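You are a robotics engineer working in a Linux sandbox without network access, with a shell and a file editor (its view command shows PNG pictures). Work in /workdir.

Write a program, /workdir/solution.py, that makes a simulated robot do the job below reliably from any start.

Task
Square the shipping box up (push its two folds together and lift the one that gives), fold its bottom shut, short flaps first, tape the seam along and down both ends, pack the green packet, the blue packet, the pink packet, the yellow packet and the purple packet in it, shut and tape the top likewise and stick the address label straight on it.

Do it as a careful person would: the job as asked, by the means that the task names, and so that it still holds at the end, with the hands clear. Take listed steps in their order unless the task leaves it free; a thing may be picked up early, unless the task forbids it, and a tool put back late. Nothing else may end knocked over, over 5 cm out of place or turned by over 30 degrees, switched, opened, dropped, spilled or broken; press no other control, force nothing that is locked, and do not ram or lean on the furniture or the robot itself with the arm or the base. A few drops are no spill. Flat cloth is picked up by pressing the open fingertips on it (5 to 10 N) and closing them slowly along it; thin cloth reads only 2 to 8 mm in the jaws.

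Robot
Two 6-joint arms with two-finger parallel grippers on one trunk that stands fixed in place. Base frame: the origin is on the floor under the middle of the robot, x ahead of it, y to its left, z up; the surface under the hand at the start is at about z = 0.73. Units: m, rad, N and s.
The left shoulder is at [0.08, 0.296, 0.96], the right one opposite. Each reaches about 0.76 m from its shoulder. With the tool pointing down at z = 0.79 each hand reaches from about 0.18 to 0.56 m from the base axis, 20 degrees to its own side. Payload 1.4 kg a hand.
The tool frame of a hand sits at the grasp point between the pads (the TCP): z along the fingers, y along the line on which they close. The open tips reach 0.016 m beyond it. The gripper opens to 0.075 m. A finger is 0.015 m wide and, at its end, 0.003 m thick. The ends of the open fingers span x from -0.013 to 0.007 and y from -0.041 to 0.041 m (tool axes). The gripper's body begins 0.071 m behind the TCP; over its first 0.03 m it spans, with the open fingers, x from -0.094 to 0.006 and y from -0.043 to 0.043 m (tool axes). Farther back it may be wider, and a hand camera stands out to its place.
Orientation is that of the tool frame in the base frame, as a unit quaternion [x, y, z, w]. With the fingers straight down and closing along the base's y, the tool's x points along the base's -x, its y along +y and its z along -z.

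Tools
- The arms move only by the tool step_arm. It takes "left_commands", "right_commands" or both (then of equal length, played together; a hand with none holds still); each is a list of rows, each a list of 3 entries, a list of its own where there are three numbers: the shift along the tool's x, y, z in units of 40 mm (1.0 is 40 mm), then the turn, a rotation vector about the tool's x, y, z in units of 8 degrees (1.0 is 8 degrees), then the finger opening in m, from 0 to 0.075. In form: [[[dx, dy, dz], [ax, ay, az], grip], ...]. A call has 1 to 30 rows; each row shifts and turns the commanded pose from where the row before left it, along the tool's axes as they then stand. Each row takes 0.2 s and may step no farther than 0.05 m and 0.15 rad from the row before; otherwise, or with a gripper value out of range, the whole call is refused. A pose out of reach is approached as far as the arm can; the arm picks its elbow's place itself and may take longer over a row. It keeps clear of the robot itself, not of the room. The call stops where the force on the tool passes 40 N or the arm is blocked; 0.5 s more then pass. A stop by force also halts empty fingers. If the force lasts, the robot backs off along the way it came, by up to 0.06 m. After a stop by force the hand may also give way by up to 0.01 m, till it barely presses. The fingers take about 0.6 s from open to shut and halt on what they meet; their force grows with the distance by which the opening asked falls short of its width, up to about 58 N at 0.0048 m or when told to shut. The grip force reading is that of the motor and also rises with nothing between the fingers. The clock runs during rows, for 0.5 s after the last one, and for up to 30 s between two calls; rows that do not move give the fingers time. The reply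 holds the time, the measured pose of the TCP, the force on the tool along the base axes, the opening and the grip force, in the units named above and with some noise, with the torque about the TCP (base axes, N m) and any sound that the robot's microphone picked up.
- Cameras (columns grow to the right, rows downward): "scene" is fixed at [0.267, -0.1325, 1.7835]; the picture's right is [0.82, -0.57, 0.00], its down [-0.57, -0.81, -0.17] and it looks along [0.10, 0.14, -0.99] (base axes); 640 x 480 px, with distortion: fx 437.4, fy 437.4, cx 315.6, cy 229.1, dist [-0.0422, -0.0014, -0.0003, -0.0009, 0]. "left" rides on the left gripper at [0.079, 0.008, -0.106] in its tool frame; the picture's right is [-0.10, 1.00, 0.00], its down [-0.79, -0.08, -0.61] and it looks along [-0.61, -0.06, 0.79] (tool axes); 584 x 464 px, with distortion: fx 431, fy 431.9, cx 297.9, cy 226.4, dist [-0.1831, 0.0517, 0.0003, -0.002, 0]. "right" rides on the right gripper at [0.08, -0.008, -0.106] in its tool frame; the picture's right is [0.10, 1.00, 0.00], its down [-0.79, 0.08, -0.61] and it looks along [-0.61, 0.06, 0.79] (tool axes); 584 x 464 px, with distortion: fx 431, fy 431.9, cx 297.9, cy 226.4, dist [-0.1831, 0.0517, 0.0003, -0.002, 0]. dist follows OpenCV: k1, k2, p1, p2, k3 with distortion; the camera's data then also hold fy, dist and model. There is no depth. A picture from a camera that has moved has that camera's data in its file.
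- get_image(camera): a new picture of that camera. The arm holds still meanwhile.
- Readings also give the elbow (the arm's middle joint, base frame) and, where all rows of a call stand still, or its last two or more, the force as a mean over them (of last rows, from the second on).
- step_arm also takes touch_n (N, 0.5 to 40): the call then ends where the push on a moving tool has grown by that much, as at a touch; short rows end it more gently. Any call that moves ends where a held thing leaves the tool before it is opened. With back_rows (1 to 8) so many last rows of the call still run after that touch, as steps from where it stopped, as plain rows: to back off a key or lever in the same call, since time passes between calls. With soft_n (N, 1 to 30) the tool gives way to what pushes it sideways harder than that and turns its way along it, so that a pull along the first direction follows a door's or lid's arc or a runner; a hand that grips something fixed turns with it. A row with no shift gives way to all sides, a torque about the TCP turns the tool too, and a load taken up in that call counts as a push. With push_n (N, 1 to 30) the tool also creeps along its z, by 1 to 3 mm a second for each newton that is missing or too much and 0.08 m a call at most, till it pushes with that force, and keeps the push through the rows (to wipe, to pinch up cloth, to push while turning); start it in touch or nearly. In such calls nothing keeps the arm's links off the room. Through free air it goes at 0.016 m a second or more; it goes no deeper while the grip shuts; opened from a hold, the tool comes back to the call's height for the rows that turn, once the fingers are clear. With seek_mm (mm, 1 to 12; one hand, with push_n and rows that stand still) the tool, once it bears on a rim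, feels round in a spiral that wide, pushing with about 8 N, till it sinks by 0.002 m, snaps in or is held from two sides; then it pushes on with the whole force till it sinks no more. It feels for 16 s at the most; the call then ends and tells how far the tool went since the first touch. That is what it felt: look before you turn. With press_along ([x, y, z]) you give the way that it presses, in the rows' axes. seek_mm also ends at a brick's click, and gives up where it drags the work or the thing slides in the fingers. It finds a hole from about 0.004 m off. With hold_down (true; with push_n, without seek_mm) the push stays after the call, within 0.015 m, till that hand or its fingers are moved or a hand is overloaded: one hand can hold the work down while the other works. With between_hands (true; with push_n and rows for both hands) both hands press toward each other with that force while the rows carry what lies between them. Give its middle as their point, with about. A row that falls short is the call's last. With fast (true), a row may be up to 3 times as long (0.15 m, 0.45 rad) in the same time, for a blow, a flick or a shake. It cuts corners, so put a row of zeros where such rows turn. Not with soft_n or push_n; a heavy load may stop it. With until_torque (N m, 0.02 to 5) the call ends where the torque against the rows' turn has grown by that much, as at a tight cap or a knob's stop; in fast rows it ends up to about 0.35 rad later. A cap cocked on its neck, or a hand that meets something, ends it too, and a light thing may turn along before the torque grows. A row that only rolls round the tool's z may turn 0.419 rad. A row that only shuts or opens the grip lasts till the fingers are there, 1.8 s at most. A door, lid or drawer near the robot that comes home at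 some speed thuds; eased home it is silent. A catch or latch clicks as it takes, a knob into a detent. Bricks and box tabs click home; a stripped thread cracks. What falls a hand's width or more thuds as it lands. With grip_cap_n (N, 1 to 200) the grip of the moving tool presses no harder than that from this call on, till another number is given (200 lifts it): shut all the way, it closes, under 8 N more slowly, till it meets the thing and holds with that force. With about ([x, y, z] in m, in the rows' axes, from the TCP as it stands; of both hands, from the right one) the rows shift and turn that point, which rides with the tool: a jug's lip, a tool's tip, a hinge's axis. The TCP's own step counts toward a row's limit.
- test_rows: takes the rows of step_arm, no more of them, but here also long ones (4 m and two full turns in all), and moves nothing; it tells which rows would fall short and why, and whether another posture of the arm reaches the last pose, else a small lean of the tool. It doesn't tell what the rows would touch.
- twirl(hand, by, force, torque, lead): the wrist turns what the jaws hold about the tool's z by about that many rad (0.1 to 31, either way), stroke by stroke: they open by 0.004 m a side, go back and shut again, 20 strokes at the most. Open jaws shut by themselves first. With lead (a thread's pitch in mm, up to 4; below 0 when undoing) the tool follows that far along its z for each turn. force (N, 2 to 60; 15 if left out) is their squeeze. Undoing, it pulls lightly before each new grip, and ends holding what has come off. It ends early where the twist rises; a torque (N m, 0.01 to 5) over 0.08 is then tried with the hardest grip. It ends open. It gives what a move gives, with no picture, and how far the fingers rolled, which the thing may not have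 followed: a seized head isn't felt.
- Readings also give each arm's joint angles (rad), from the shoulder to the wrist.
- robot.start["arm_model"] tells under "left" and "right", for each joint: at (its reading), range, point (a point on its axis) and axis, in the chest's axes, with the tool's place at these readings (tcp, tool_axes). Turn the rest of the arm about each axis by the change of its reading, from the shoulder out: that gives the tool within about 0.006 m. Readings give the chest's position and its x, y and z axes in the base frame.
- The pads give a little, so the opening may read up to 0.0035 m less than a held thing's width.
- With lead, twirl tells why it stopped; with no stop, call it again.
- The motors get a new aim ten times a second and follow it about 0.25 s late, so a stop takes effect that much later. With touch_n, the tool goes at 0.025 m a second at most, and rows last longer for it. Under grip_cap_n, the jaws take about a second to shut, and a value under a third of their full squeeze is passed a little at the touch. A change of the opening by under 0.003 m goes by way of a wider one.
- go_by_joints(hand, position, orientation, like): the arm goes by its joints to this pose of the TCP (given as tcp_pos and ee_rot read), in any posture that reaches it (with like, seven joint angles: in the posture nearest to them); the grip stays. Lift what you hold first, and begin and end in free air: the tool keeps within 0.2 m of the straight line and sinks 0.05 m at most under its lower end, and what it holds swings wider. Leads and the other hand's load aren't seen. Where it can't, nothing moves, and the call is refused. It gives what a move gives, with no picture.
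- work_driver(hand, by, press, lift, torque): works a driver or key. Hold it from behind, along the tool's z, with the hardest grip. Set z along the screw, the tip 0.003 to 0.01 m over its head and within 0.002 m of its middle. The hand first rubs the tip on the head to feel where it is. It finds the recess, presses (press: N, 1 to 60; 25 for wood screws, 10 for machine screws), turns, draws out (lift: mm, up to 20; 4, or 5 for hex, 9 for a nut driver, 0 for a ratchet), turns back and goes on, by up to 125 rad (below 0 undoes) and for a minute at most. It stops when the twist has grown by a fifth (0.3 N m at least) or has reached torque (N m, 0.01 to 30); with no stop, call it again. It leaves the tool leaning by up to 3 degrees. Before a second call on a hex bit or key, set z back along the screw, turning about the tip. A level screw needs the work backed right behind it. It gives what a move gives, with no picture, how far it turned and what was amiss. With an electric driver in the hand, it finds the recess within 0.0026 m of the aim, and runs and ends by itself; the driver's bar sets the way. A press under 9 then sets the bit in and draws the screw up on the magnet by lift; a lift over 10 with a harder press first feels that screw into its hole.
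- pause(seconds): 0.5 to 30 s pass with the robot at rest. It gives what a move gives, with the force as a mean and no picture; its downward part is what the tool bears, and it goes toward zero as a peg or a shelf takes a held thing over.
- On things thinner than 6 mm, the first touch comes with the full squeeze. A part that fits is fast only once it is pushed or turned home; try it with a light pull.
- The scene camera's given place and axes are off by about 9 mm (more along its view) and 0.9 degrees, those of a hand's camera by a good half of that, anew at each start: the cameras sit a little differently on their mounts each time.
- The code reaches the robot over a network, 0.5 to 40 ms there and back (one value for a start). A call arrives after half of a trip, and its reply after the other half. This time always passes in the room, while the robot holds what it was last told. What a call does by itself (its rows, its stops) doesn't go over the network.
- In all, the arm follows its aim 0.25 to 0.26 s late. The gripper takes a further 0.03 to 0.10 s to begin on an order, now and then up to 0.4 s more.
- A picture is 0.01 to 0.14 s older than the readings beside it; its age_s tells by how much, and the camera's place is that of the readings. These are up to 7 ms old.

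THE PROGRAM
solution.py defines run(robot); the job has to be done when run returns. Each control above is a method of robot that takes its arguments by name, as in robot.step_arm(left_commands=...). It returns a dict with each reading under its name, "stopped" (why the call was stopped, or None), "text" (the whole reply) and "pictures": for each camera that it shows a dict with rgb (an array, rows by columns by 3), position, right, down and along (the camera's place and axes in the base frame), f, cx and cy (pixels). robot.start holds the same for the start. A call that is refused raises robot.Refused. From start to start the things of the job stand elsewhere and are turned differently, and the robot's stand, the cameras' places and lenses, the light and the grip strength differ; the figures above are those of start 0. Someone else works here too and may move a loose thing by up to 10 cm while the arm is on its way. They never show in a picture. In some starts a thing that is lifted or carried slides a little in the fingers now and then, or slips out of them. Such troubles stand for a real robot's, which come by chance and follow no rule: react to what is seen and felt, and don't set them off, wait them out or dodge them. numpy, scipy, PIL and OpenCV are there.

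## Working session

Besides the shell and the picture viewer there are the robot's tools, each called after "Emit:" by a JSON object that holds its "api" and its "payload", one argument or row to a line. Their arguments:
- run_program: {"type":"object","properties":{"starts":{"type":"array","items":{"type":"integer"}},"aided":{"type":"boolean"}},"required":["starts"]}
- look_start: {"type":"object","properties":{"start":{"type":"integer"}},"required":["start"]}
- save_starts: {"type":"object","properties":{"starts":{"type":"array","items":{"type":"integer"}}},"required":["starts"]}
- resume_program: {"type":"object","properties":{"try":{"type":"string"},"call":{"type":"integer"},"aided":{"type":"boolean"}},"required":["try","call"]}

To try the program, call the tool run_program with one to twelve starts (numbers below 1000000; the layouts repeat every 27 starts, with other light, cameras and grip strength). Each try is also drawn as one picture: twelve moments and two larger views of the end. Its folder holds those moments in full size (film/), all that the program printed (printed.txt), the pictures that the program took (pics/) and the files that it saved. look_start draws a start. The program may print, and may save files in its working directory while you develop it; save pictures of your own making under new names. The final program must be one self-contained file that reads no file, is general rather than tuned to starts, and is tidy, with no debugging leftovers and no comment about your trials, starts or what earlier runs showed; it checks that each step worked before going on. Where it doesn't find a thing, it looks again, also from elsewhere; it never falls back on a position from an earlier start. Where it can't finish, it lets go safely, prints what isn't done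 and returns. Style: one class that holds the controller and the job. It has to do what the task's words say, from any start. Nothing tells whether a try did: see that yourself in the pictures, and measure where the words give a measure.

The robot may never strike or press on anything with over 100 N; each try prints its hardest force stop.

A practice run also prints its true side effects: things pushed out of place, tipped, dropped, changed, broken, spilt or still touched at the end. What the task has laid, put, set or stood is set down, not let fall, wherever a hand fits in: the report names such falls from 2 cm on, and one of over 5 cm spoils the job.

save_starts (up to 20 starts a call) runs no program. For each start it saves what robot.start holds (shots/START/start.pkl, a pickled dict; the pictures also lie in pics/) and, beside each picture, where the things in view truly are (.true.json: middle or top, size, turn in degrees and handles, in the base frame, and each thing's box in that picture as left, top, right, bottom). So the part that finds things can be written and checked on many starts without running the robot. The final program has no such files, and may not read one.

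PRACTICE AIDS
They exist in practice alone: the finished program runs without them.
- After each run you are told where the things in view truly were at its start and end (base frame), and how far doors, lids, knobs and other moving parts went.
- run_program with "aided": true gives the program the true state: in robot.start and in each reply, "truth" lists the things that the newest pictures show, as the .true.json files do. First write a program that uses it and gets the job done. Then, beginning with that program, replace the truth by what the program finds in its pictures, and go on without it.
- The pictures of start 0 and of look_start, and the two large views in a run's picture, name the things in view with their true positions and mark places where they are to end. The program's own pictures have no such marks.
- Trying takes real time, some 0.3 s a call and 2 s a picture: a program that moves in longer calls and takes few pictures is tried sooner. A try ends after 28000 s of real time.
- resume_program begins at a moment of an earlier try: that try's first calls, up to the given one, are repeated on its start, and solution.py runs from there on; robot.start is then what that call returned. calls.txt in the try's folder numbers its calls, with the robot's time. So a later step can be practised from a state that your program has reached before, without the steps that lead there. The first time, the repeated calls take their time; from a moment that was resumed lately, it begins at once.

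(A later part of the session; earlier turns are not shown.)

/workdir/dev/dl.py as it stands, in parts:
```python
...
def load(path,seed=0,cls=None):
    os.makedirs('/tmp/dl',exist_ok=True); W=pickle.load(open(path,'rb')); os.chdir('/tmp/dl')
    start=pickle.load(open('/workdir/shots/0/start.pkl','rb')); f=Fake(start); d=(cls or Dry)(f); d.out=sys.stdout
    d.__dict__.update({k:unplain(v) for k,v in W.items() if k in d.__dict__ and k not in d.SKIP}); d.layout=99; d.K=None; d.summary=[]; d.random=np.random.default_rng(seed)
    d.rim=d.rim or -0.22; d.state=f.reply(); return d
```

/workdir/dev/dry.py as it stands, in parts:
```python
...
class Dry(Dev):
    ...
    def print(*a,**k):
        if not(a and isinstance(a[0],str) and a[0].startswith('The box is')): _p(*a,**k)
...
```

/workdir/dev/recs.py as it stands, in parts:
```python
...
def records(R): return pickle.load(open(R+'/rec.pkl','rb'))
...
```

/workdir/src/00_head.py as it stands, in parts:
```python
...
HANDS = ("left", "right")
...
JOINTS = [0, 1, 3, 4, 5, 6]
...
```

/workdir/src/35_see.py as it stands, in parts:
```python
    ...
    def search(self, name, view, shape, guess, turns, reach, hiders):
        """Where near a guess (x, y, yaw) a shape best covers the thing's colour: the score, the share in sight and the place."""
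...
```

```bash
cd /workdir && cat dev/lg.sh; for s in 112 117 119 125 114 116 120 130; do echo "== $s"; awk '/STEP 6/{f=1} /STEP 7/{f=0} f' runs/060_start$s/log.txt | grep -E "APPROACH|PLACE.*held [^0]|PLACE.*held -|set_down|fetch|  T .*bl" | grep -v "^#[0-9]*   travel" | cut -c1-210 | grep -vE "^#[0-9]+   (set_down|fetch) " | sed -E 's/box \[[^]]*\] d\[[^]]*\] rot\[[^]]*\] skew [0-9]+ //' ; done
```

```text
#!/bin/bash
# lg.sh run start from to [grep -v pattern]
awk -v a=$3 -v b=$4 '{n=substr($1,2)+0; if(n>=a&&n<=b)print}' /workdir/runs/$1_start$2/log.txt | grep -v "seen 0.0" | grep -vE "${5:-@@}" | sed -E 's/\[ +/[/g; s/\. / /g; s/\.\]/]/g; s/ +/ /g; s/0\.([0-9]{2,3})/.\1/g' | cut -c1-${W:-210}
== 112
#219 PLACE blue left held 49 0.47 [  0.92  -24.729  -1.536   0.      0.001 -22.529 -34.326  -5.775  -0.029   0.028]
#219 APPROACH grasp blue left 0.72 [ 48.66 -18.    -4.61]
#226       T 0 -0 1 0 blue in hand [ 5. -0.  6.] yaw -140 tilt 0
#228       T 0 -0 1 0 blue in hand [ 3. -1.  4.] yaw -129 tilt 51 gr[ 4. 54. 15.] -0/3 bl[  3. -16.  96.] -24/51
#229       T 0 -0 1 0 blue in hand [ 3. -1.  4.] yaw -129 tilt 51 gr[ 4. 54. 15.] -0/3 bl[ 13. -28.  50.] -24/51
#230       T 0 -0 1 0 blue in hand [ 5. -0.  4.] yaw -127 tilt 48 gr[ 4. 54. 15.] -0/3 bl[ -9. -44.  43.] -22/48
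#231       T 0 -0 1 0 gr[ 4. 54. 15.] -0/3 bl[-22. -49.  14.] -14/3
#232       T 0 -0 1 0 gr[ 4. 54. 15.] -0/3 bl[-22. -49.  14.] -14/3
#233       T 0 -0 1 0 gr[-10.  59.  15.] 13/3 bl[-19. -65.  15.] 13/3
#234       T 0 -0 1 0 gr[-10.  59.  15.] 13/3 bl[-19. -65.  15.] 13/3
#236       T 0 -0 1 0 gr[ 3. 60. 15.] 0/3 bl[-33. -60.  15.] 0/3
== 117
#220 APPROACH drag blue left 1.25 [ -0.     0.    55.09 -53.89  19.07  19.96]
#229 PLACE blue right held 48 0.32 [  4.516 -28.     -4.37   -0.001   0.009  40.044  10.265   3.92    0.011   0.015]
#229 APPROACH grasp blue right 0.79 [48.47 -4.24 -4.51]
#236       T 1 -0 1 0 blue in hand [ 7. -1.  9.] yaw -94 tilt 1
#238       T 1 -0 1 0 blue in hand [ 5. -2. 11.] yaw -130 tilt 50 gr[ 2. 53. 16.] 0/0 bl[  7. -23. 102.] -28/50
#239       T 1 -0 1 0 blue in hand [ 4.  1. 10.] yaw -130 tilt 51 gr[ 2. 53. 16.] 0/0 bl[  6. -32.  55.] -28/51
#240       T 1 -0 1 0 blue in hand [4. 0. 9.] yaw -129 tilt 50 gr[ 2. 53. 16.] 0/0 bl[ -1. -38.  43.] -27/50
#241       T 1 -0 1 0 gr[ 2. 53. 16.] 0/0 bl[-28. -45.  15.] -20/4
#242       T 1 -0 1 0 gr[ 2. 53. 16.] 0/0 bl[-28. -45.  15.] -20/4
#243       T 1 -0 1 0 gr[-13.  58.  18.] 15/3 bl[-21. -67.  15.] 15/4
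#244       T -1 -0 1 -1 gr[-13.  58.  16.] 15/0 bl[-21. -67.  15.] 15/4
#246       T -1 -0 1 -1 gr[ 3. 59. 16.] 0/0 bl[-38. -59.  15.] 0/4
== 119
#220 PLACE blue left held 23 0.84 [  0.3   -25.423  -0.418  -0.      0.006  -0.717 -11.379  -7.47    0.024   0.004]
#220 APPROACH grasp blue left 0.84 [22.95 18.    0.25]
#227       T 0 0 1 1 blue in hand [ 3.  1. 14.] yaw 19 tilt 1
#229       T 0 0 1 1 blue in hand [ 1. -0. 12.] yaw 58 tilt 33 gr[-2. 59. 15.] -0/3 bl[  6. -23.  89.] -20/33
#230       T 0 0 1 1 blue in hand [ 1. -1. 11.] yaw 58 tilt 33 gr[-2. 59. 15.] -0/3 bl[  3. -31.  43.] -20/33
#231       T 0 0 1 1 blue in hand [ 3. -0. 11.] yaw 58 tilt 33 gr[-2. 59. 15.] -0/3 bl[ -4. -37.  33.] -20/33
#232       T 0 0 1 1 gr[-2. 59. 15.] -0/3 bl[-12. -45.  14.] -18/3
#233       T 0 0 1 1 gr[-2. 59. 15.] -0/3 bl[-12. -45.  14.] -18/3
#234       T 0 0 1 1 gr[-10.  60.  15.] 5/3 bl[ -9. -60.  14.] 5/3
#235       T 0 0 1 1 gr[-9. 59. 15.] 5/3 bl[ -9. -59.  14.] 5/3
#237       T 0 0 1 1 gr[-6. 59. 15.] 1/3 bl[-13. -59.  14.] 1/3
== 125
#224 APPROACH drag blue left 1.23 [ -0.     0.   -97.53  -2.23  26.78  20.24]
#233 PLACE blue left held -17 0.83 [ 0.209 24.125  0.659 -0.    -0.    26.637 30.64   5.825 -0.027  0.003]
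#233 APPROACH grasp blue left 0.78 [-16.97 -14.04   9.43]
#240       T 0 -0 1 0 blue in hand [-0. -3. 10.] yaw -124 tilt 0
#242       T 0 -0 1 0 blue in hand [ 2. -0.  9.] yaw -109 tilt 23 gr[ 4. 48. 15.] -1/3 bl[ -2. -28.  88.] -8/23
#243       T 0 -0 1 0 blue in hand [ 2. -1.  9.] yaw -109 tilt 23 gr[ 4. 48. 15.] -1/3 bl[  7. -35.  38.] -8/23
#244       T 0 -0 1 0 blue in hand [ 3. -1.  8.] yaw -106 tilt 23 gr[ 4. 48. 15.] -1/3 bl[  3. -40.  31.] -5/23
#245       T 0 -0 1 0 gr[ 4. 48. 15.] -1/3 bl[ -0. -43.  15.] -4/0
#246       T 0 -0 1 0 gr[ 4. 48. 15.] -1/3 bl[ -0. -43.  15.] -4/0
#247       T 0 -0 1 0 gr[ 4. 60. 15.] 0/3 bl[  1. -59.  15.] 0/0
#248       T 0 -0 1 0 gr[ 4. 60. 15.] 0/3 bl[  1. -59.  15.] 0/0
#250       T 0 -0 1 0 gr[ 4. 60. 15.] 0/3 bl[  1. -59.  15.] 0/0
== 114
#250 PLACE blue left held 33 0.79 [ 1.003 23.92   0.483  0.    -0.    29.161 17.451  5.076 -0.011 -0.028]
#250 APPROACH grasp blue left 0.90 [33.28  0.28 -0.05]
#257       T 0 0 1 0 blue in hand [ 1.  0. 13.] yaw -150 tilt 0
#259       T 0 0 1 0 blue in hand [ 5.  1. 13.] yaw 92 tilt 39 gr[ 5. 54. 15.] -1/3 bl[ -8. -34.  87.] 14/39
#260       T 0 0 1 0 blue in hand [ 4. -1. 13.] yaw 92 tilt 40 gr[ 5. 54. 15.] -1/3 bl[ -8. -34.  39.] 14/40
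#261       T 0 0 1 0 blue in hand [ 5.  0. 14.] yaw 83 tilt 27 gr[ 5. 54. 15.] -1/3 bl[  2. -44.  28.] 5/27
#262       T 0 0 1 0 gr[ 5. 54. 15.] -1/3 bl[  6. -50.  14.] 3/3
#263       T 0 0 1 0 gr[ 5. 54. 15.] -1/3 bl[  7. -50.  14.] 3/3
#264       T 0 0 1 0 gr[ 5. 60. 15.] 0/3 bl[  6. -59.  14.] 0/3
#265       T 0 0 1 0 gr[ 5. 60. 15.] 0/3 bl[  6. -59.  14.] 0/3
#267       T 0 0 1 0 gr[ 6. 60. 15.] -0/3 bl[  5. -59.  14.] -0/3
== 116
#222 PLACE blue left held -0 0.81 [  0.123 -23.381   0.756   0.002   0.008 -12.328 -20.57   -7.592  -0.002   0.027]
#222 APPROACH grasp blue left 0.92 [-0.47  3.46 -6.05]
#229       T 0 -0 1 1 blue in hand [-7. 18. 25.] yaw -90 tilt 1
#231       T 0 -0 1 1 blue in hand [-6.  1. 12.] yaw -102 tilt 17 gr[ 5. 59. 15.] -0/3 bl[  6. -19.  81.] -1/17
#232       T 0 -0 1 1 blue in hand [-4.  2. 11.] yaw -102 tilt 17 gr[ 5. 59. 15.] -0/3 bl[  2. -36.  36.] -1/17
#233       T 0 -0 1 1 blue in hand [-4.  2. 12.] yaw -102 tilt 18 gr[ 5. 59. 15.] -0/3 bl[  2. -39.  36.] -1/18
#234       T 0 -0 1 1 gr[ 5. 59. 15.] -0/3 bl[  1. -44.  15.] -3/0
#235       T 0 -0 1 1 gr[ 5. 59. 15.] -0/3 bl[  1. -44.  15.] -3/0
#236       T 0 -0 1 1 gr[ 4. 60. 15.] -0/3 bl[  0. -59.  15.] -0/0
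#237       T 0 -0 1 1 gr[ 5. 60. 15.] -0/3 bl[  0. -59.  15.] -0/0
#239       T 0 -0 1 1 gr[ 5. 60. 15.] -1/3 bl[ -0. -59.  15.] -1/0
== 120
#231 PLACE blue left held 51 0.45 [ -0.149 -25.51   -0.086   0.003   0.004 -28.768  -2.322  -6.448  -0.04    0.018]
#231 APPROACH grasp blue left 0.68 [50.68 16.96  8.  ]
#238       T 0 0 1 0 blue in hand [ 4.  2. 12.] yaw -73 tilt 1
#240       T 0 0 1 0 blue in hand [-1. -1. 12.] yaw 50 tilt 56 gr[ 5. 58. 15.] -2/3 bl[  4. -16.  92.] -30/56
#241       T 0 0 1 0 blue in hand [ 1. -1. 12.] yaw 49 tilt 57 gr[ 5. 58. 15.] -2/3 bl[ 14. -26.  47.] -31/57
#242       T 0 0 1 0 blue in hand [-0.  1. 12.] yaw 67 tilt 37 gr[ 5. 58. 15.] -2/3 bl[ -3. -41.  36.] -13/37
#243       T 0 0 1 0 gr[ 5. 58. 15.] -2/3 bl[-11. -47.  14.] -10/3
#244       T 0 0 1 0 gr[ 5. 58. 15.] -2/3 bl[-11. -47.  14.] -10/3
#245       T 0 0 1 0 gr[ 4. 61. 15.] 2/3 bl[ -6. -59.  14.] 2/3
#246       T 0 0 1 0 gr[ 4. 61. 15.] 2/3 bl[ -6. -59.  14.] 2/3
#248       T 0 0 1 0 gr[ 6. 60. 15.] 0/3 bl[ -8. -59.  14.] 0/3
== 130
```

```bash
cd /workdir && W=230 dev/lg.sh 060 112 227 233; for r in runs/056_* runs/057_* runs/060_*; do echo "== $(basename $r)"; grep -E "APPROACH (drag|grasp)|SETBACK|DRAGGED" $r/log.txt | awk '/APPROACH grasp/{printf "G:%s/%s/%s/%s ", substr($4,1,2),substr($5,1,1),$6,($7=="["?$8:$7)} /APPROACH drag/{printf "D:%s/%s ",substr($4,1,2),$6} /SETBACK/{printf "!%s_%s_%s ",$3,$4,$5}'; echo; done | sed 's/\[//g' | cut -c1-420
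```

```text
#227 travel 582.1 |l [.299 .073 .997] e[0 1 -5] 0.2d F[-0 0 -0] g51.3/18 
#228 set_down 584.6 |l [.353 .09 .837] e[-3 3 -5] 0.5d F[-1 1 2] g51.3/17 
#228 T box [.339 .087 .782] d[1 1 0] rot[0 0 -1] skew 90 0 -0 1 0 blue in hand [3 -1 4] yaw -129 tilt 51 gr[4 54 15] -0/3 bl[3 -16 96] -24/51
#229 set_down 586.6 |l [.368 .096 .791] e[-5 3 -5] 0.9d F[-0 0 1] g51.3/18 
#229 T box [.339 .087 .783] d[1 1 0] rot[-0 0 -1] skew 90 0 -0 1 0 blue in hand [3 -1 4] yaw -129 tilt 51 gr[4 54 15] -0/3 bl[13 -28 50] -24/51
#230 set_down 588.7 |l [.38 .073 .783] e[2 -9 6] 2.5d F[1 1 -1] g51.7/5 
#230 T box [.34 .087 .783] d[1 1 0] rot[0 0 -1] skew 90 0 -0 1 0 blue in hand [5 -0 4] yaw -127 tilt 48 gr[4 54 15] -0/3 bl[-9 -44 43] -22/48
#231 set_down 590.0 |l [.377 .078 .78 ] e[-1 -4 3] 1.7d F[0 1 -1] g59.7/0 
#231 T box [.34 .087 .783] d[1 1 0] rot[0 0 -1] skew 90 0 -0 1 0 gr[4 54 15] -0/3 bl[-22 -49 14] -14/3
#232 fetch 592.8 |l [.334 .086 0.8 ] e[1 -1 -2] 0.2d F[-0 1 2] g0.0/43 
#232 T box [.34 .087 .783] d[1 1 0] rot[0 -0 -1] skew 90 0 -0 1 0 gr[4 54 15] -0/3 bl[-22 -49 14] -14/3
#233 fetch 594.9 |l [.337 .085 .77 ] e[0 -1 1] 0.4d F[0 0 -0] g57.2/0 
#233 T box [.338 .095 .783] d[-1 9 0] rot[-0 0 13] skew 90 0 -0 1 0 gr[-10 59 15] 13/3 bl[-19 -65 15] 13/3
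== 056_start0
G:gr/l/0.91/25.53 G:bl/l/0.92/26.41 G:pi/l/0.88/29.56 D:ye/1.00 G:ye/l/1.00/0. G:pu/r/0.86/30.45 
== 056_start10
!the_tape_has !not_where_it !not_where_it !not_where_it !not_where_it !not_where_it !not_where_it 
== 056_start13
!stopped_in_row !stopped_in_row !stopped_in_row G:gr/l/0.92/0.77 !stopped_in_row !in_recover_a !the_green_packet !the_green_packet !the_green_packet !the_green_packet !the_green_packet 
== 056_start17
G:gr/l/0.89/31.25 D:bl/1.00 !not_where_it D:bl/1.00 G:bl/r/0.86/46.13 G:pi/l/0.79/47.13 D:ye/0.94 !stopped_in_row G:ye/r/0.81/43.22 !not_where_it G:ye/r/0.77/40.42 !not_where_it G:ye/r/0.72/46.36 !not_where_it G:ye/r/0.82/39.03 !not_where_it !the_yellow_packet G:ye/r/0.69/42.54 !not_where_it 
== 056_start20
!the_box_isn't !a_pose_is !a_pose_is !a_pose_is !a_pose_is !a_pose_is !a_pose_is 
== 056_start22
G:gr/l/0.64/51.31 D:bl/1.00 D:bl/1.00 G:bl/l/0.93/-0.12 !the_blue_packet !the_blue_packet !the_blue_packet !the_blue_packet !the_blue_packet !the_blue_packet D:bl/0.48 !the_blue_packet 
== 056_start24
!the_box_isn't !in_recover_no !in_recover_no !the_left_arm !the_left_arm !the_left_arm !the_left_arm 
== 056_start3
!not_where_it !not_where_it !not_where_it !not_where_it G:gr/l/0.93/0.64 G:bl/l/0.93/-1.11 G:pi/l/0.88/37.42 D:ye/1.00 D:ye/0.96 D:ye/0.99 G:ye/l/0.87/42.75 G:pu/r/0.87/33.42 !the_box_doesn't 
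== 056_start5
!the_tape_doesn't G:gr/l/1.00/0. G:bl/l/1.00/0. G:pi/l/0.87/2.09 G:ye/l/0.90/28.41 G:pu/r/0.67/41.86 !no_free_way G:pu/r/0.81/45.95 !not_where_it G:pu/r/0.77/45.79 !the_tape_doesn't 
== 057_start1
!not_where_it !the_left_arm !stopped_in_row !stopped_in_row !stopped_in_row !the_long_flaps !the_long_flaps !the_long_flaps 
== 057_start10
!the_box_doesn't !the_box_doesn't !stopped_in_row !stopped_in_row !stopped_in_row !stopped_in_row !the_long_flaps !the_long_flaps !the_long_flaps 
== 057_start13
G:gr/l/0.92/-2.38 G:bl/l/0.93/-0.74 G:pi/l/0.88/27.46 G:ye/l/0.87/41.44 G:pu/r/0.97/8.78 
== 057_start17
G:gr/l/0.90/31.83 D:bl/1.00 D:bl/1.00 G:bl/r/0.85/44.73 !a_pose_is G:bl/r/0.85/47.09 G:pi/l/0.81/47.54 !the_fingers_have G:pi/l/0.78/45.12 D:ye/0.99 !a_pose_is D:ye/1.00 G:ye/r/0.82/29.56 G:pu/r/0.94/18.86 !a_pose_is !a_pose_is !a_pose_is !a_pose_is !the_long_flaps !the_long_flaps !the_long_flaps 
== 057_start2
G:gr/l/0.78/-19.88 G:bl/l/0.86/39.86 D:pi/0.95 G:pi/r/0.78/-14.36 D:ye/1.00 D:ye/1.00 D:ye/1.00 D:ye/1.00 !stopped_in_row D:ye/1.00 G:ye/l/0.80/41.63 D:pu/1.00 G:pu/r/0.95/8.45 
== 057_start20
!stopped_in_row G:gr/l/0.71/52. !the_box_isn't !the_box_isn't !the_box_isn't !the_box_isn't !the_box_isn't !the_box_isn't !the_box_isn't 
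== 057_start22
G:gr/l/0.63/50.95 D:bl/1.00 G:bl/l/1.00/0. G:pi/l/0.86/44.56 !a_pose_is !in_recover_a !in_recover_a !in_recover_a !in_recover_a !in_recover_a !in_recover_a !in_recover_a 
== 057_start24
!no_free_way !the_box_doesn't !the_box_doesn't !the_box_doesn't !stopped_in_row !the_box_doesn't !the_box_isn't !the_box_isn't !not_where_it !not_where_it !not_where_it 
== 060_start109
!stopped_in_row G:gr/l/0.99/2.51 !stopped_in_row G:gr/l/0.98/1.98 !not_where_it G:gr/l/0.98/0.98 !not_where_it !in_recover_stopped G:gr/l/0.98/2.2 !not_where_it G:gr/l/0.99/1.83 !the_fingers_have !the_green_packet 
== 060_start112
G:gr/l/0.88/30.68 G:bl/l/0.72/48.66 D:pi/1.17 G:pi/r/0.95/8.01 D:ye/1.20 G:ye/l/1.00/0. G:pu/r/0.93/20.65 !the_long_flaps !not_where_it !not_where_it !not_where_it !there_is_no !there_is_no !there_is_no 
== 060_start114
G:gr/l/0.91/-0. G:bl/l/0.90/33.28 G:pi/l/0.66/48.2 G:ye/r/0.70/45.03 G:pu/r/0.80/-7.03 !the_roller_didn't 
== 060_start116
G:gr/l/0.95/-0.99 G:bl/l/0.92/-0.47 G:pi/l/0.86/44.32 G:ye/r/0.83/34.59 G:pu/r/0.95/-12.04 !stopped_in_row 
== 060_start117
G:gr/l/0.94/-0.42 D:bl/1.25 G:bl/r/0.79/48.47 G:pi/l/0.87/42.85 !the_fingers_have G:pi/l/0.91/28.78 D:ye/1.20 G:ye/r/0.96/-1.34 D:pu/1.25 G:pu/r/1.00/0. !stopped_in_row !stopped_in_row !not_where_it !stopped_in_row !stopped_in_row !the_long_flaps !not_where_it 
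== 060_start118
!not_where_it !stopped_in_row !stopped_in_row !stopped_in_row !stopped_in_row !stopped_in_row !stopped_in_row 
== 060_start119
G:gr/l/0.93/-4.27 G:bl/l/0.84/22.95 D:pi/1.21 G:pi/l/0.96/0.24 G:ye/r/0.80/-29.05 G:pu/r/1.00/0. !stopped_in_row !stopped_in_row !stopped_in_row !stopped_in_row !stopped_in_row !stopped_in_row !stopped_in_row 
== 060_start120
G:gr/l/0.76/-15.58 G:bl/l/0.68/50.68 D:pi/1.20 G:pi/l/0.98/-2.64 G:ye/r/0.80/48.25 G:pu/r/0.97/8.27 
== 060_start125
G:gr/l/0.89/32.99 D:bl/1.23 G:bl/l/0.78/-16.97 G:pi/l/0.80/46.49 D:ye/1.17 G:ye/r/0.85/33.42 G:pu/r/0.94/18.35 
== 060_start128
!stopped_in_row !stopped_in_row !a_pose_is !a_pose_is !a_pose_is !a_pose_is G:gr/l/0.72/52. G:bl/l/0.87/42.59 G:pi/l/0.56/49.13 D:ye/0.99 D:ye/1.14 D:ye/1.14 D:ye/1.16 G:ye/r/-1.52/42.22 !there_is_no D:ye/1.15 D:ye/1.16 !stopped_in_row D:ye/1.15 !stopped_in_row D:ye/1.13 D:ye/1.16 D:ye/1.15 D:ye/1.21 D:ye/1.24 D:ye/1.25 !the_yellow_packet D:ye/1.25 D:ye/1.25 D:ye/1.25 !not_where_it D:ye/1.25 D:ye/1.25 G:ye/l/0.96/8.3
== 060_start130
!the_long_flaps !the_long_flaps !there_is_no !not_where_it !the_box_isn't !the_box_isn't !there_is_no 
== 060_start132
G:gr/l/0.76/-30.5 D:bl/1.19 D:bl/1.16 D:bl/1.20 D:bl/1.22 G:bl/r/-0.24/25.65 !there_is_no D:bl/1.20 D:bl/1.21 !not_where_it D:bl/1.16 D:bl/1.21 D:bl/1.24 D:bl/1.14 G:bl/r/-0.18/20.83 !there_is_no !there_is_no D:bl/1.23 D:bl/1.21 D:bl/1.22 D:bl/1.21 !not_where_it D:bl/1.21 D:bl/1.24 D:bl/1.17 D:bl/1.20 G:bl/r/-0.18/18.25 !there_is_no D:bl/1.18 D:bl/1.23 D:bl/1.21 D:bl/1.19 G:bl/r/-0.13/19.74 !there_is_no 
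```

```bash
cd /workdir && cat > dev/pk.py <<'E'
import re,sys,glob
for R in sorted(sum((glob.glob('runs/%s_*'%a) for a in sys.argv[1:]),[])):
    L=open(R+'/log.txt').read().split('\n'); held={}; out=[]; cur=None; last={}
    for i,l in enumerate(L):
        m=re.search(r'PLACE (\w+) (\w+) held (-?\d+) (\S+) \[(.*)\]',l)
        if m and 'APPROACH grasp' in ' '.join(L[i+1:i+8]) and not 'PLACE' in L[i+1]: v=m[5].split(); held[m[1][:2]]='%s h%s l%.0f s%.0f'%(m[2][0],m[3],float(v[0]),float(v[1]))
        m=re.search(r'STEP (\d+)',l)
        if m:
            k=int(m[1])
            if 6<=k<=10:
                n=['gr','bl','pi','ye','pu'][k-6]; out.append('%s(%s)%s'%(n,held.get(n),last.get(n)))
        if '  T box' in l:
            for n,p,a in re.findall(r' (gr|bl|pi|ye|pu)\[([^\]]*)\] (\S+)',l): last[n]='[%s]%s'%(' '.join(x.rstrip('.') for x in p.split()),a.split('/')[0])
    if out: print(R[5:],' '.join(out))
E
python3 dev/pk.py 056 057 060
```

```text
056_start0 gr(None)[5 52 15]-1 bl(None)[6 -59 14]-0 pi(None)[-12 2 11]-3 ye(None)[-1 39 44]89 pu(None)[-1 -41 52]-89
056_start13 gr(None)[-1 14 16]4 bl(None)[91 -216 8]0
056_start17 gr(None)[-4 52 15]1 bl(None)[-47 -48 15]-17 pi(None)[12 1 11]-4 ye(None)None pu(None)None
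056_start22 gr(None)[18 47 15]-9 bl(None)[0 -59 15]-2 pi(None)[-91 -279 5]90
056_start3 gr(None)[3 48 16]1 bl(None)[-5 -59 14]-0 pi(None)[20 0 11]-4 ye(None)[2 48 46]89 pu(None)[-7 -47 41]-90
056_start5 gr(None)[2 54 16]-2 bl(None)[-4 -59 15]1 pi(None)[3 1 10]-1 ye(None)[-5 48 46]-89 pu(None)[-2 -46 42]-87
057_start13 gr(l h-2 l3 s3)[4 56 15]-1 bl(l h-1 l1 s27)[4 -59 14]-1 pi(l h27 l5 s1)[-4 6 10]1 ye(l h41 l10 s-4)[2 45 45]88 pu(r h9 l1 s5)[-5 -35 40]89
057_start17 gr(l h32 l3 s-0)[-8 47 15]-0 bl(r h47 l5 s-21)[-6 -59 14]0 pi(l h45 l8 s-0)[1 2 9]-2 ye(r h30 l8 s-1)[-6 44 45]-88 pu(r h19 l4 s2)[0 -36 51]84
057_start2 gr(l h-20 l-0 s-1)[4 51 15]-2 bl(l h40 l4 s26)[-0 -60 15]0 pi(r h-14 l1 s-3)[-8 6 11]2 ye(l h42 l10 s14)[-7 42 44]-86 pu(r h8 l1 s4)[-1 -39 42]83
057_start20 gr(l h52 l-1 s-1)[19 -105 9]10 bl(None)[-21 -277 8]64 pi(None)[-118 -253 5]3
057_start22 gr(l h51 l5 s1)[6 49 15]-3 bl(l h0 l1 s23)[-2 -59 15]-0 pi(l h45 l8 s2)[-80 -286 5]-89 ye(None)None
060_start109 gr(l h2 l2 s2)[161 -79 9]71 bl(None)[82 -157 8]-55
060_start112 gr(l h31 l2 s1)[4 54 15]-0 bl(l h49 l1 s-25)[-33 -60 15]0 pi(r h8 l4 s-10)[-2 -0 10]-6 ye(l h0 l0 s7)[-0 45 44]88 pu(r h21 l-3 s6)[-0 -43 39]85
060_start114 gr(l h-0 l3 s2)[5 54 15]-1 bl(l h33 l1 s24)[5 -59 14]-0 pi(l h48 l1 s4)[16 2 11]-3 ye(r h45 l2 s-4)[-2 46 44]-86 pu(r h-7 l-1 s6)[-3 -43 40]81
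060_start116 gr(l h-1 l3 s0)[4 59 15]-0 bl(l h-0 l0 s-23)[-0 -59 15]-1 pi(l h44 l1 s9)[14 2 11]1 ye(r h35 l1 s-3)[-6 46 44]86 pu(r h-12 l-1 s5)[-1 -35 42]88
060_start117 gr(l h-0 l2 s3)[2 53 16]0 bl(r h48 l5 s-28)[-38 -59 15]0 pi(l h29 l2 s6)[1 2 9]2 ye(r h-1 l0 s4)[-5 45 46]89 pu(r h0 l-14 s7)[49 -44 25]60
060_start119 gr(l h-4 l2 s1)[-2 59 15]-1 bl(l h23 l0 s-25)[-13 -59 14]1 pi(l h0 l-1 s-7)[-6 1 11]-3 ye(r h-29 l-12 s4)[-4 40 45]-86 pu(r h0 l0 s-3)[6 -34 52]80
060_start120 gr(l h-16 l2 s0)[5 58 15]-2 bl(l h51 l-0 s-26)[-8 -59 14]0 pi(l h-3 l-3 s-7)[0 2 9]-0 ye(r h48 l3 s3)[-8 45 44]-86 pu(r h8 l-13 s-8)[-0 -42 40]84
060_start125 gr(l h33 l2 s3)[4 48 15]-1 bl(l h-17 l0 s24)[1 -59 15]0 pi(l h46 l1 s4)[11 -1 11]-7 ye(r h33 l1 s2)[-6 47 44]-90 pu(r h18 l-2 s5)[-3 -39 42]87
060_start128 gr(l h52 l1 s1)[290 173 9]-52 bl(l h43 l3 s21)[5 -51 18]3 pi(l h49 l2 s8)[-2 13 2]4 ye(l h8 l-0 s10)[-2 37 27]-87 pu(r h33 l-2 s10)[-5 -33 49]-89
060_start132 gr(l h-31 l-0 s1)[-3 47 15]-1 bl(r h20 l4 s-24)[193 170 8]54 pi(None)None
```

```bash
cd /workdir && cat > /tmp/g.py <<'E'
exec(open('/workdir/dev/recs.py').read())
import re
rows=[]
for R in sorted(glob.glob('runs/060_*')+glob.glob('runs/057_*')):
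    rec={r['n']:r for r in records(R)}
    for l in open(R+'/log.txt'):
        m=re.match(r'#(\d+)   (grasp|drag) \S+ \|(\w) \[[^\]]*\] e\[([^\]]*)\] (\S+)d F\[([^\]]*)\] g(\S+)/',l)
        if m:
            n=int(m[1]); h='left' if m[3]=='l' else 'right'; r=rec[n]; q=np.array(r['reply'][h+'_joint angles'])[JOINTS]; g=r['snap']['goal'][h]; a=r['snap']['aim'][h]
            e=np.array([float(x) for x in m[4].split()])
            if g[2]<1.0: rows.append((g[2],R[5:],n,m[2],h[0],q.round(2),(a-q).round(3),e,r['reply']['stopped'] and 'STOP' or ''))
for r in sorted(rows,key=lambda r:r[0]): print('%.2f'%r[0],*r[1:])
E
python3 /tmp/g.py | awk 'NR<=70' | sed -E 's/\[ +/[/g; s/\. / /g; s/\.\]/]/g; s/ +/ /g; s/0\.([0-9]{1,3})/.\1/g; s/_start//' | cut -c1-150
```

```text
.45 05722 250 grasp l [.4 1.54 .37 .56 1.83 .31] [.002 -.045 .075 -.054 .008 .002] [-4 -0 -11] 
.45 05722 251 grasp l [.41 1.5 .42 .51 1.84 .31] [0 -.013 .025 -.001 -.001 .004] [2 -3 -2] 
.47 05717 281 grasp l [.32 1.38 .45 .68 1.03 -.62] [-.004 -.026 .006 -.018 -.003 -.006] [-4 0 -4] 
.48 05717 268 grasp l [.3 1.44 .45 .58 .95 -.71] [.001 .03 .009 -.005 -.008 -.011] [10 1 19] 
.48 05717 269 grasp l [.29 1.44 .43 .6 .94 -.72] [.01 .032 .032 -.025 -.001 -.004] [13 5 27] 
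.49 05717 314 grasp r [.5 1.32 .49 .84 1.46 .02] [.003 -.024 -.014 .001 .001 -.001] [-3 -3 -8] 
.49 060128 568 drag l [.5 1.49 .6 .21 1.46 -1.62] [.005 .09 -.097 .107 .002 .011] [-4 3 -1] 
.49 060128 559 drag l [.49 1.49 .59 .25 1.84 1.81] [-.002 .087 -.09 .1 0 -.007] [-4 3 -2] 
.49 060128 621 drag l [.51 1.53 .51 .3 1.53 -1.58] [.005 .04 -.006 .074 0 .013] [-0 0 -4] 
.49 060128 599 drag l [.49 1.48 .59 .29 1.44 -1.65] [.006 .092 -.09 .092 .003 .015] [-4 3 -0] 
.49 060128 586 drag l [.48 1.47 .6 .29 1.42 -1.66] [.003 .098 -.1 .103 .002 .01 ] [-5 2 2] 
.49 060128 643 drag l [.44 1.5 .49 .42 1.71 1.72] [.001 .04 .013 .051 .004 -.007] [-0 -1 0] 
.49 060116 248 grasp l [.46 1.35 .53 .63 1.02 -.72] [-.004 -.006 -.053 .023 -.004 -.001] [-6 1 -9] 
.49 060114 293 grasp r [.19 1.36 .48 .71 .97 -.72] [.002 -.026 .005 -.004 -.001 -.003] [-2 3 -3] 
.49 060128 653 drag l [.47 1.35 .48 .91 1.43 -1.82] [.001 -.021 -.004 .008 .007 -.006] [-1 -2 -3] 
.49 060116 210 grasp l [-.03 1.25 .54 1.27 1.54 1.6 ] [.001 .011 -.059 .016 -.003 .008] [-6 -3 -0] 
.49 060109 273 grasp l [.22 1.27 .53 1.12 1.55 -.79] [.002 .091 -.047 .033 -.048 -.013] [16 2 31] 
.49 060109 274 grasp l [.23 1.3 .58 1.13 1.58 -.8 ] [-0 .065 -.096 .027 -.073 -.004] [-1 8 8] STOP
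.50 060116 229 grasp l [.2 1.24 .52 1.19 1.56 1.72] [0 .025 -.036 .019 .003 .004] [1 -3 13] 
.50 060128 652 drag l [.47 1.5 .44 .56 1.37 -1.77] [.002 -.025 .046 -.047 .003 .006] [-2 0 -8] 
.51 060128 634 drag l [.4 1.55 .51 .21 1.57 1.59] [-.007 .04 .002 .064 -.001 -.009] [-2 -1 -2] 
.51 060128 577 drag l [.44 1.48 .59 .27 1.73 1.73] [.004 .081 -.08 .103 .009 -.004] [-4 2 -1] 
.51 060125 240 grasp l [.27 1.31 .54 1.01 1.83 -1.89] [-.001 -.01 -.036 .023 .004 .001] [-2 -1 -6] 
.51 060128 608 drag l [.49 1.48 .59 .29 1.44 -1.65] [.003 .079 -.071 .089 -.001 .012] [-5 2 -1] 
.52 05722 209 grasp l [-.11 1.39 .51 .78 .81 -.93] [-.001 -.047 -.004 -.005 -.006 -.004] [-7 -4 -19] 
.52 060128 670 drag l [.48 1.33 .53 1.02 1.52 -1.84] [.002 .023 -.001 -.002 .003 .005] [1 -2 4] 
.52 0572 261 grasp r [-.08 1.31 .54 1.05 1.35 1.82] [.011 -.005 -.03 .012 0 .008] [-2 -2 -1] 
.53 0572 325 grasp l [.56 1.32 .52 .8 2.13 .79] [0 -.016 -.004 -.003 -0 .001] [-1 1 -0] 
.53 0572 218 grasp l [.08 1.33 .52 .99 1.84 -1.94] [.003 -.02 -.005 -.009 .005 .002] [-3 -1 -3] 
.53 05717 279 grasp l [.32 1.44 .5 .56 1.03 -.62] [-.002 .002 .02 -.03 -.007 -.009] [1 -2 3] 
.53 05717 280 grasp l [.32 1.44 .51 .53 1.03 -.62] [-.002 .002 .006 -.004 -.005 -.007] [2 -3 1] 
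.53 060125 259 grasp l [.31 1.33 .56 .62 .98 -.68] [-.003 -.006 -.043 .02 -.002 -.002] [-3 1 -5] 
.54 060114 276 grasp l [.28 1.36 .54 .68 .96 -.81] [.001 -.022 -.018 .013 .007 -.002] [-2 -0 -7] 
.54 060112 254 grasp r [.52 1.27 .5 1.3 1.46 -.79] [.003 -.02 .022 -.007 -.001 .006] [2 2 4] 
.54 05713 227 grasp l [.01 1.27 .55 1.23 1.58 1.61] [.004 -.021 -.015 .005 0 .006] [-3 1 -6] 
.55 0572 235 grasp l [.22 1.31 .48 .76 2.02 .62] [.001 -.019 .052 -.03 .003 .004] [4 -2 14] 
.55 060114 291 grasp r [.19 1.39 .57 .57 .97 -.72] [.003 .025 -.031 -.002 -.004 -.005] [-1 1 3] 
.55 060114 292 grasp r [.19 1.4 .56 .55 .97 -.72] [.003 .015 -.023 .02 -.002 -.005] [4 2 2] 
.55 060116 246 grasp l [.46 1.39 .59 .51 1.02 -.71] [-.004 .036 -.048 .004 -.006 -.008] [-3 -2 4] 
.55 060116 247 grasp l [.46 1.39 .6 .49 1.02 -.72] [-.004 .029 -.053 .023 -.003 -.001] [-2 -3 -0] 
.56 05717 209 grasp l [.11 1.28 .53 .78 1.8 .37] [0 -.026 .015 -.026 0 -.004] [-4 -1 -2] 
.56 060125 274 drag l [.56 1.43 .57 .34 1.79 1.83] [-.001 .05 -.006 .057 .012 -.002] [-2 -2 1] 
.56 05720 265 grasp l [-.14 1.38 .53 .66 .94 -.64] [-.002 -.04 .021 -.039 -.003 -0 ] [-7 1 -11] 
.56 060114 274 grasp l [.28 1.44 .55 .59 .96 -.81] [.002 .008 .002 -.013 .009 .002] [1 -3 2] 
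.56 060114 275 grasp l [.28 1.44 .55 .58 .96 -.81] [.002 .007 .004 -.006 .007 .002] [2 -3 3] 
.56 05722 207 grasp l [-.11 1.43 .55 .66 .82 -.93] [-0 .003 .027 -.013 -.01 -.006] [1 -3 -1] 
.56 05722 208 grasp l [-.11 1.43 .55 .65 .8 -.93] [-0 .003 .027 -.004 .002 -.003] [2 -4 1] 
.57 060128 481 grasp l [.22 1.32 .63 .59 1 -.67] [.003 .016 -.075 .036 .001 .006] [-3 5 -2] 
.58 060125 257 grasp l [.31 1.39 .61 .51 .99 -.68] [-.002 .031 -.039 .005 -.007 -.006] [-0 -0 4] 
.58 060125 258 grasp l [.31 1.39 .61 .5 .98 -.68] [-.002 .026 -.041 .016 -.004 -.001] [1 -1 1] 
.58 060128 386 grasp l [-.13 1.34 .62 .59 .95 -.6 ] [.004 -.016 -.045 .012 .001 .006] [-7 -1 -14] 
.58 05713 244 grasp l [.3 1.26 .6 .81 1.56 -.08] [.001 -.012 -.028 .016 .002 -.002] [-3 -1 -5] 
.59 05720 263 grasp l [-.13 1.42 .58 .5 .94 -.64] [-.002 .016 .007 .003 -.003 .002] [5 1 6] 
.59 05720 264 grasp l [-.13 1.44 .55 .52 .94 -.64] [-.002 .004 .033 -.009 0 0 ] [6 0 7] 
.59 060117 292 grasp r [.45 1.23 .61 1.27 1.56 1.81] [.001 -.007 -.035 .014 -.002 .002] [-4 -0 -3] 
.59 060128 479 grasp l [.22 1.39 .65 .48 1 -.67] [.004 .049 -.059 .028 .003 .009] [1 3 7] 
.59 060128 480 grasp l [.22 1.4 .63 .48 1 -.67] [.006 .042 -.045 .026 .003 .009] [3 3 7] 
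.59 060120 283 grasp r [.46 1.35 .57 .45 1.95 .42] [-.005 -.034 .008 -.007 -.002 -.001] [-3 2 -8] 
.59 060112 226 grasp l [.39 1.31 .59 .74 2.28 .86] [.001 -.015 -.011 .011 .005 -.001] [0 -1 -1] 
.60 060125 238 grasp l [.27 1.37 .57 .9 1.83 -1.89] [0 .001 .017 -.012 .005 .004] [4 -3 3] 
.60 060125 239 grasp l [.27 1.38 .58 .89 1.83 -1.89] [.002 -.002 -.001 -.002 .005 .004] [1 -1 -4] 
.60 05717 312 grasp r [.51 1.32 .64 .66 1.46 .02] [.006 .035 -.044 .016 .005 .002] [1 -0 3] 
.60 05717 313 grasp r [.51 1.33 .62 .66 1.47 .02] [.006 .021 -.03 .015 .002 .002] [2 -1 -1] 
.60 060112 269 drag l [.4 1.39 .58 .62 1.63 1.79] [-.002 .034 .025 .029 .007 -.008] [-2 -3 -0] 
.60 060119 255 grasp l [.5 1.24 .61 1.22 1.56 -1.52] [-.001 -.016 -.02 .014 -.003 0 ] [-2 -1 -4] 
.60 0572 259 grasp r [-.08 1.35 .63 .92 1.36 1.82] [.011 .027 -.015 -.004 -.005 .008] [-3 -3 0] 
.60 0572 260 grasp r [-.08 1.35 .64 .9 1.35 1.82] [.011 .027 -.024 .016 0 .008] [-1 -2 -1] 
.60 060119 208 grasp l [-.04 1.24 .59 1.21 1.5 1.57] [-.001 -.027 0 -.006 -.006 .002] [-3 -2 -5] 
.60 05713 210 grasp l [-.02 1.25 .6 1.18 1.65 -1.49] [.001 -.037 -.006 .004 .002 .001] [-4 -1 -12] 
.60 0572 216 grasp l [.08 1.37 .6 .86 1.84 -1.94] [.004 .011 .022 -.017 .001 -.004] [0 -0 2] 
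```

```bash
cd /workdir && W=200 dev/lg.sh 060 109 262 345 'see (box|gun|label|blue|pink|yellow|purple)|PLACE' | head -60; cat > /tmp/g.py <<'E'
exec(open('/workdir/dev/recs.py').read())
for R in sorted(glob.glob('runs/060_*')):
    S=pickle.load(open(R+'/ck_end.pkl','rb')); print(R[9:],*[np.degrees(S['offset'][h]).round(1) for h in HANDS])
E
python3 /tmp/g.py
```

```text
#262 steer 675.7 |l [.269 .151 .914] e[-13 -1 0] 2.4d F[2 1 2] g2.6/53 
#262 T box [.343 .092 .784] d[-17 2 1] rot[0 1 -3] skew 92 1 0 1 1
#263 steer 677.0 |l [.275 .149 .914] e[-7 -2 -0] 0.6d F[1 1 3] g39.4/0 
#263 T box [.343 .092 .782] d[-17 2 0] rot[-0 -0 -3] skew 92 1 0 1 1
#264 steer 678.1 |l [.278 .148 .961] e[-4 -3 3] 0.5d F[1 1 2] g39.4/0 
#264 T box [.343 .092 .782] d[-17 2 0] rot[-0 -0 -3] skew 92 1 0 1 1
#266 travel 682.1 |l [.236 .406 1.063] e[-0 0 4] 0.5d F[1 1 -1] g39.4/0 
#267 travel 685.6 |r [.281 -.388 1.079] e[-1 2 -1] 0.3d F[-0 -0 -0] g0.0/38 
#268 T box [.343 .092 .782] d[1 -2 0] rot[0 0 1] skew 92 1 0 1 1
#268 APPROACH grasp green left .99 [2.51 .16 -.11]
#269 travel 700.3 |l [.548 .249 .813] e[0 -2 5] 1.2d F[-2 0 -2] g71.7/0 
#272 see green 2 0.0 no merit 1.41 seen 1.00 off [16 -8 0] err [16 -8 0] -1
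#272 see green 2 .01 SURE merit 2.02 seen .96 off [17 -8 0] err [16 -8 0] -1
#273 grasp 704.0 |l [.575 .245 .794] e[16 2 31] 5.4d F[-1 -0 -9] g71.7/1 
#273 T box [.343 .092 .782] d[1 -2 0] rot[0 0 1] skew 92 1 0 1 1
#274 grasp 704.9 |l [.558 .251 .77 ] e[-1 8 8] 3.7d F[-2 -2 -4] g63.9/0 stopped in row 1 (left hand): the force on the tool passed its limit at 40 N (the readings are from after the stop); the command
#274 T box [.343 .092 .782] d[1 -2 0] rot[0 0 1] skew 92 1 0 1 1
#274 SETBACK stopped in row 1 (left hand): the force on the tool passed its limit at 40 N (the readings are from after the stop); the commanded pose is now the measured one heed_stop < send < fingers 
#274 RECOVER True False
#275 recover 706.6 |l [.564 .251 .778] e[6 -1 7] 1.6d F[-0 0 -1] g72.2/0 |r [.281 -.389 1.079] e[0 0 0] 0.0d F[0 0 0] g19.9/0 
#275 T box [.343 .092 .782] d[1 -2 0] rot[0 0 1] skew 92 1 0 1 1
#276 back_off 707.8 |l [.562 .251 .808] e[5 -1 18] 2.6d F[-1 1 -3] g72.2/0 
#276 T box [.343 .092 .782] d[1 -2 0] rot[0 0 1] skew 92 1 0 1 1
#277 travel 708.6 |l [.551 .252 .79 ] e[-6 0 -1] 0.8d F[-1 0 2] g72.2/0 stopped (left hand): the force on the tool passed its limit at 40 N (the readings are from after the stop); the commanded pose i
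#278 travel 709.4 |r [.281 -.389 1.079] e[0 0 0] 0.0d F[0 0 0] g19.9/0 
#279 travel 710.2 |l [.567 .249 .813] e[10 -3 23] 3.5d F[-1 1 -4] g72.2/0 
#280 travel 713.5 |l [.231 .399 1.063] e[-5 -8 3] 1.5d F[3 2 -4] g72.2/0 
#281 travel 714.3 |r [.284 -.39 1.08 ] e[1 0 0] 0.2d F[0 0 0] g19.9/0 
#282 see green 1 0.0 no merit 1.79 seen 1.00 off [-15 9 0] err [-0 -0 0] 0
#282 see green 1 .01 SURE merit 2.27 seen 1.00 off [-16 9 0] err [-1 -0 0] 1
#282 T box [.343 .092 .782] d[1 -2 -0] rot[-0 -0 1] skew 92 1 0 1 1
#282 APPROACH grasp green left .98 [1.98 1.22 .32]
#283 travel 727.8 |l [.554 .252 .821] e[5 1 13] 2.3d F[-1 0 -3] g72.3/1 
#286 see green 2 0.0 no merit .11 seen 1.00 off [-2 -6 0] err [-3 -4 0] -1
#286 see green 2 .01 SURE merit 1.47 seen .84 off [38 -20 0] err [38 -19 0] -1
#286 SETBACK not where it was: green confirm < approach < approach < grasp < fetch < pack
#286 RECOVER True False
#287 recover 731.6 |l [.544 .252 .802] e[-3 0 -6] 0.8d F[-0 -0 2] g74.8/0 |r [.285 -.391 1.081] e[1 -1 -0] 0.4d F[-0 0 0] g27.9/0 
#287 T box [.343 .092 .782] d[3 -6 0] rot[0 0 -1] skew 92 1 0 1 1
#288 back_off 732.7 |l [.563 .249 .833] e[17 -3 5] 4.5d F[-3 1 -1] g74.8/0 
#288 T box [.343 .092 .782] d[3 -6 0] rot[0 0 -1] skew 92 1 0 1 1
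#289 travel 735.9 |l [.234 .403 1.062] e[-3 -3 3] 0.4d F[2 1 -3] g74.8/0 
#290 travel 736.6 |r [.282 -.389 1.08 ] e[-0 1 0] 0.3d F[0 -0 -1] g27.9/0 
#291 see green 1 0.0 no merit .24 seen .94 off [-18 -9 0] err [20 -27 0] 1
#291 see green 1 .01 SURE merit 2.14 seen 1.00 off [-39 19 0] err [-1 0 0] -0
#291 T box [.343 .092 .782] d[1 -2 -0] rot[-0 0 1] skew 92 1 0 1 1
#291 APPROACH grasp green left .98 [.98 -1.42 .83]
#292 travel 751.5 |l [.557 .249 .824] e[9 -0 16] 2.9d F[-1 0 -4] g72.0/1 
#295 see green 2 0.0 no merit .29 seen 1.00 off [18 10 0] err [18 11 0] -0
#295 see green 2 .01 SURE merit 1.63 seen .78 off [41 -21 0] err [40 -19 0] -1
#295 SETBACK not where it was: green confirm < approach < approach < grasp < fetch < pack
#295 RECOVER True False
#296 recover 755.4 |l [.542 .251 .804] e[-6 1 -7] 1.9d F[1 -0 2] g74.9/0 |r [.281 -.389 1.08 ] e[-1 0 1] 0.5d F[1 -0 -1] g35.8/0 
#296 T box [.343 .092 .782] d[3 -5 0] rot[0 0 -1] skew 92 1 0 1 1
#297 back_off 756.7 |l [.565 .247 .833] e[17 -3 2] 4.9d F[-4 1 0] g74.9/0 
#297 T box [.343 .092 .782] d[3 -5 0] rot[0 0 -1] skew 92 1 0 1 1
#298 travel 757.5 |l [.566 .254 .832] e[329 -152 -227] 86.0d F[-4 13 63] g74.9/0 stopped in row 2 (left hand): the force on the tool passed its limit at 40 N (the readings are from after the stop); th
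#298 SETBACK in recover stopped in row 2 (left hand): the force on the tool passed its limit at 40 N (the readings are from after the stop); the commanded pose is now the measured one
#298 RECOVER False False
#299 recover 759.2 |l [.564 .253 .831] e[-2 -1 -2] 0.4d F[0 0 0] g74.9/0 |r [.281 -.388 1.08 ] e[0 0 0] 0.0d F[0 0 0] g43.7/0 
start109 [-3.2  0.5 -0.3  5.8  1.5 -0. ] [ 3.3 -0.1 -0.3 -3.6 -0.9  0.7]
start112 [-0.7 -0.  -0.  -1.7 -0.4  1.7] [ 0.6  0.1 -0.3 -3.1  0.6  0.9]
start114 [ 0.8 -0.5  0.6 -3.9 -2.   0.5] [-1.3 -0.  -0.   0.7  1.7  2.7]
start116 [-1.1 -0.7  0.5  2.9  0.7  4.4] [ 0.4 -0.1 -0.5  1.8 -1.3 -0.5]
start117 [-1.2  0.1 -0.2  0.9 -1.7  0. ] [ 0.2 -0.4  0.3 -1.  -0.9  0.1]
start118 [-3.   0.4 -0.1  4.2 -1.5 -1.9] [ 2.   0.  -0.3 -1.4 -0.8 -1.7]
start119 [-0.4  0.  -0.2  1.7  0.   1.5] [ 0.1 -0.1 -0.1  0.7  0.1  1.6]
start120 [ 0.5  0.2 -0.1 -0.1  1.  -0.7] [-0.2  0.3  0.1  0.2 -0.1  0.6]
start125 [-1.4  0.5  0.1  2.1 -1.6 -1.7] [ 0.6  0.2  0.4 -0.6 -0.8 -0.3]
start128 [ 3.7 -0.6 -0.5 -5.  -1.4 -2.2] [-3.7 -0.5  0.2  4.7  1.5 -0. ]
start130 [ 0.3 -0.3  0.3 -2.8 -0.3 -2. ] [-0.1 -0.2 -0.2 -1.3  0.7 -0.5]
start132 [ 0.6 -0.1 -0.1 -0.6  0.4  0.7] [-2.   0.1  0.2  1.1 -3.3  0. ]
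```

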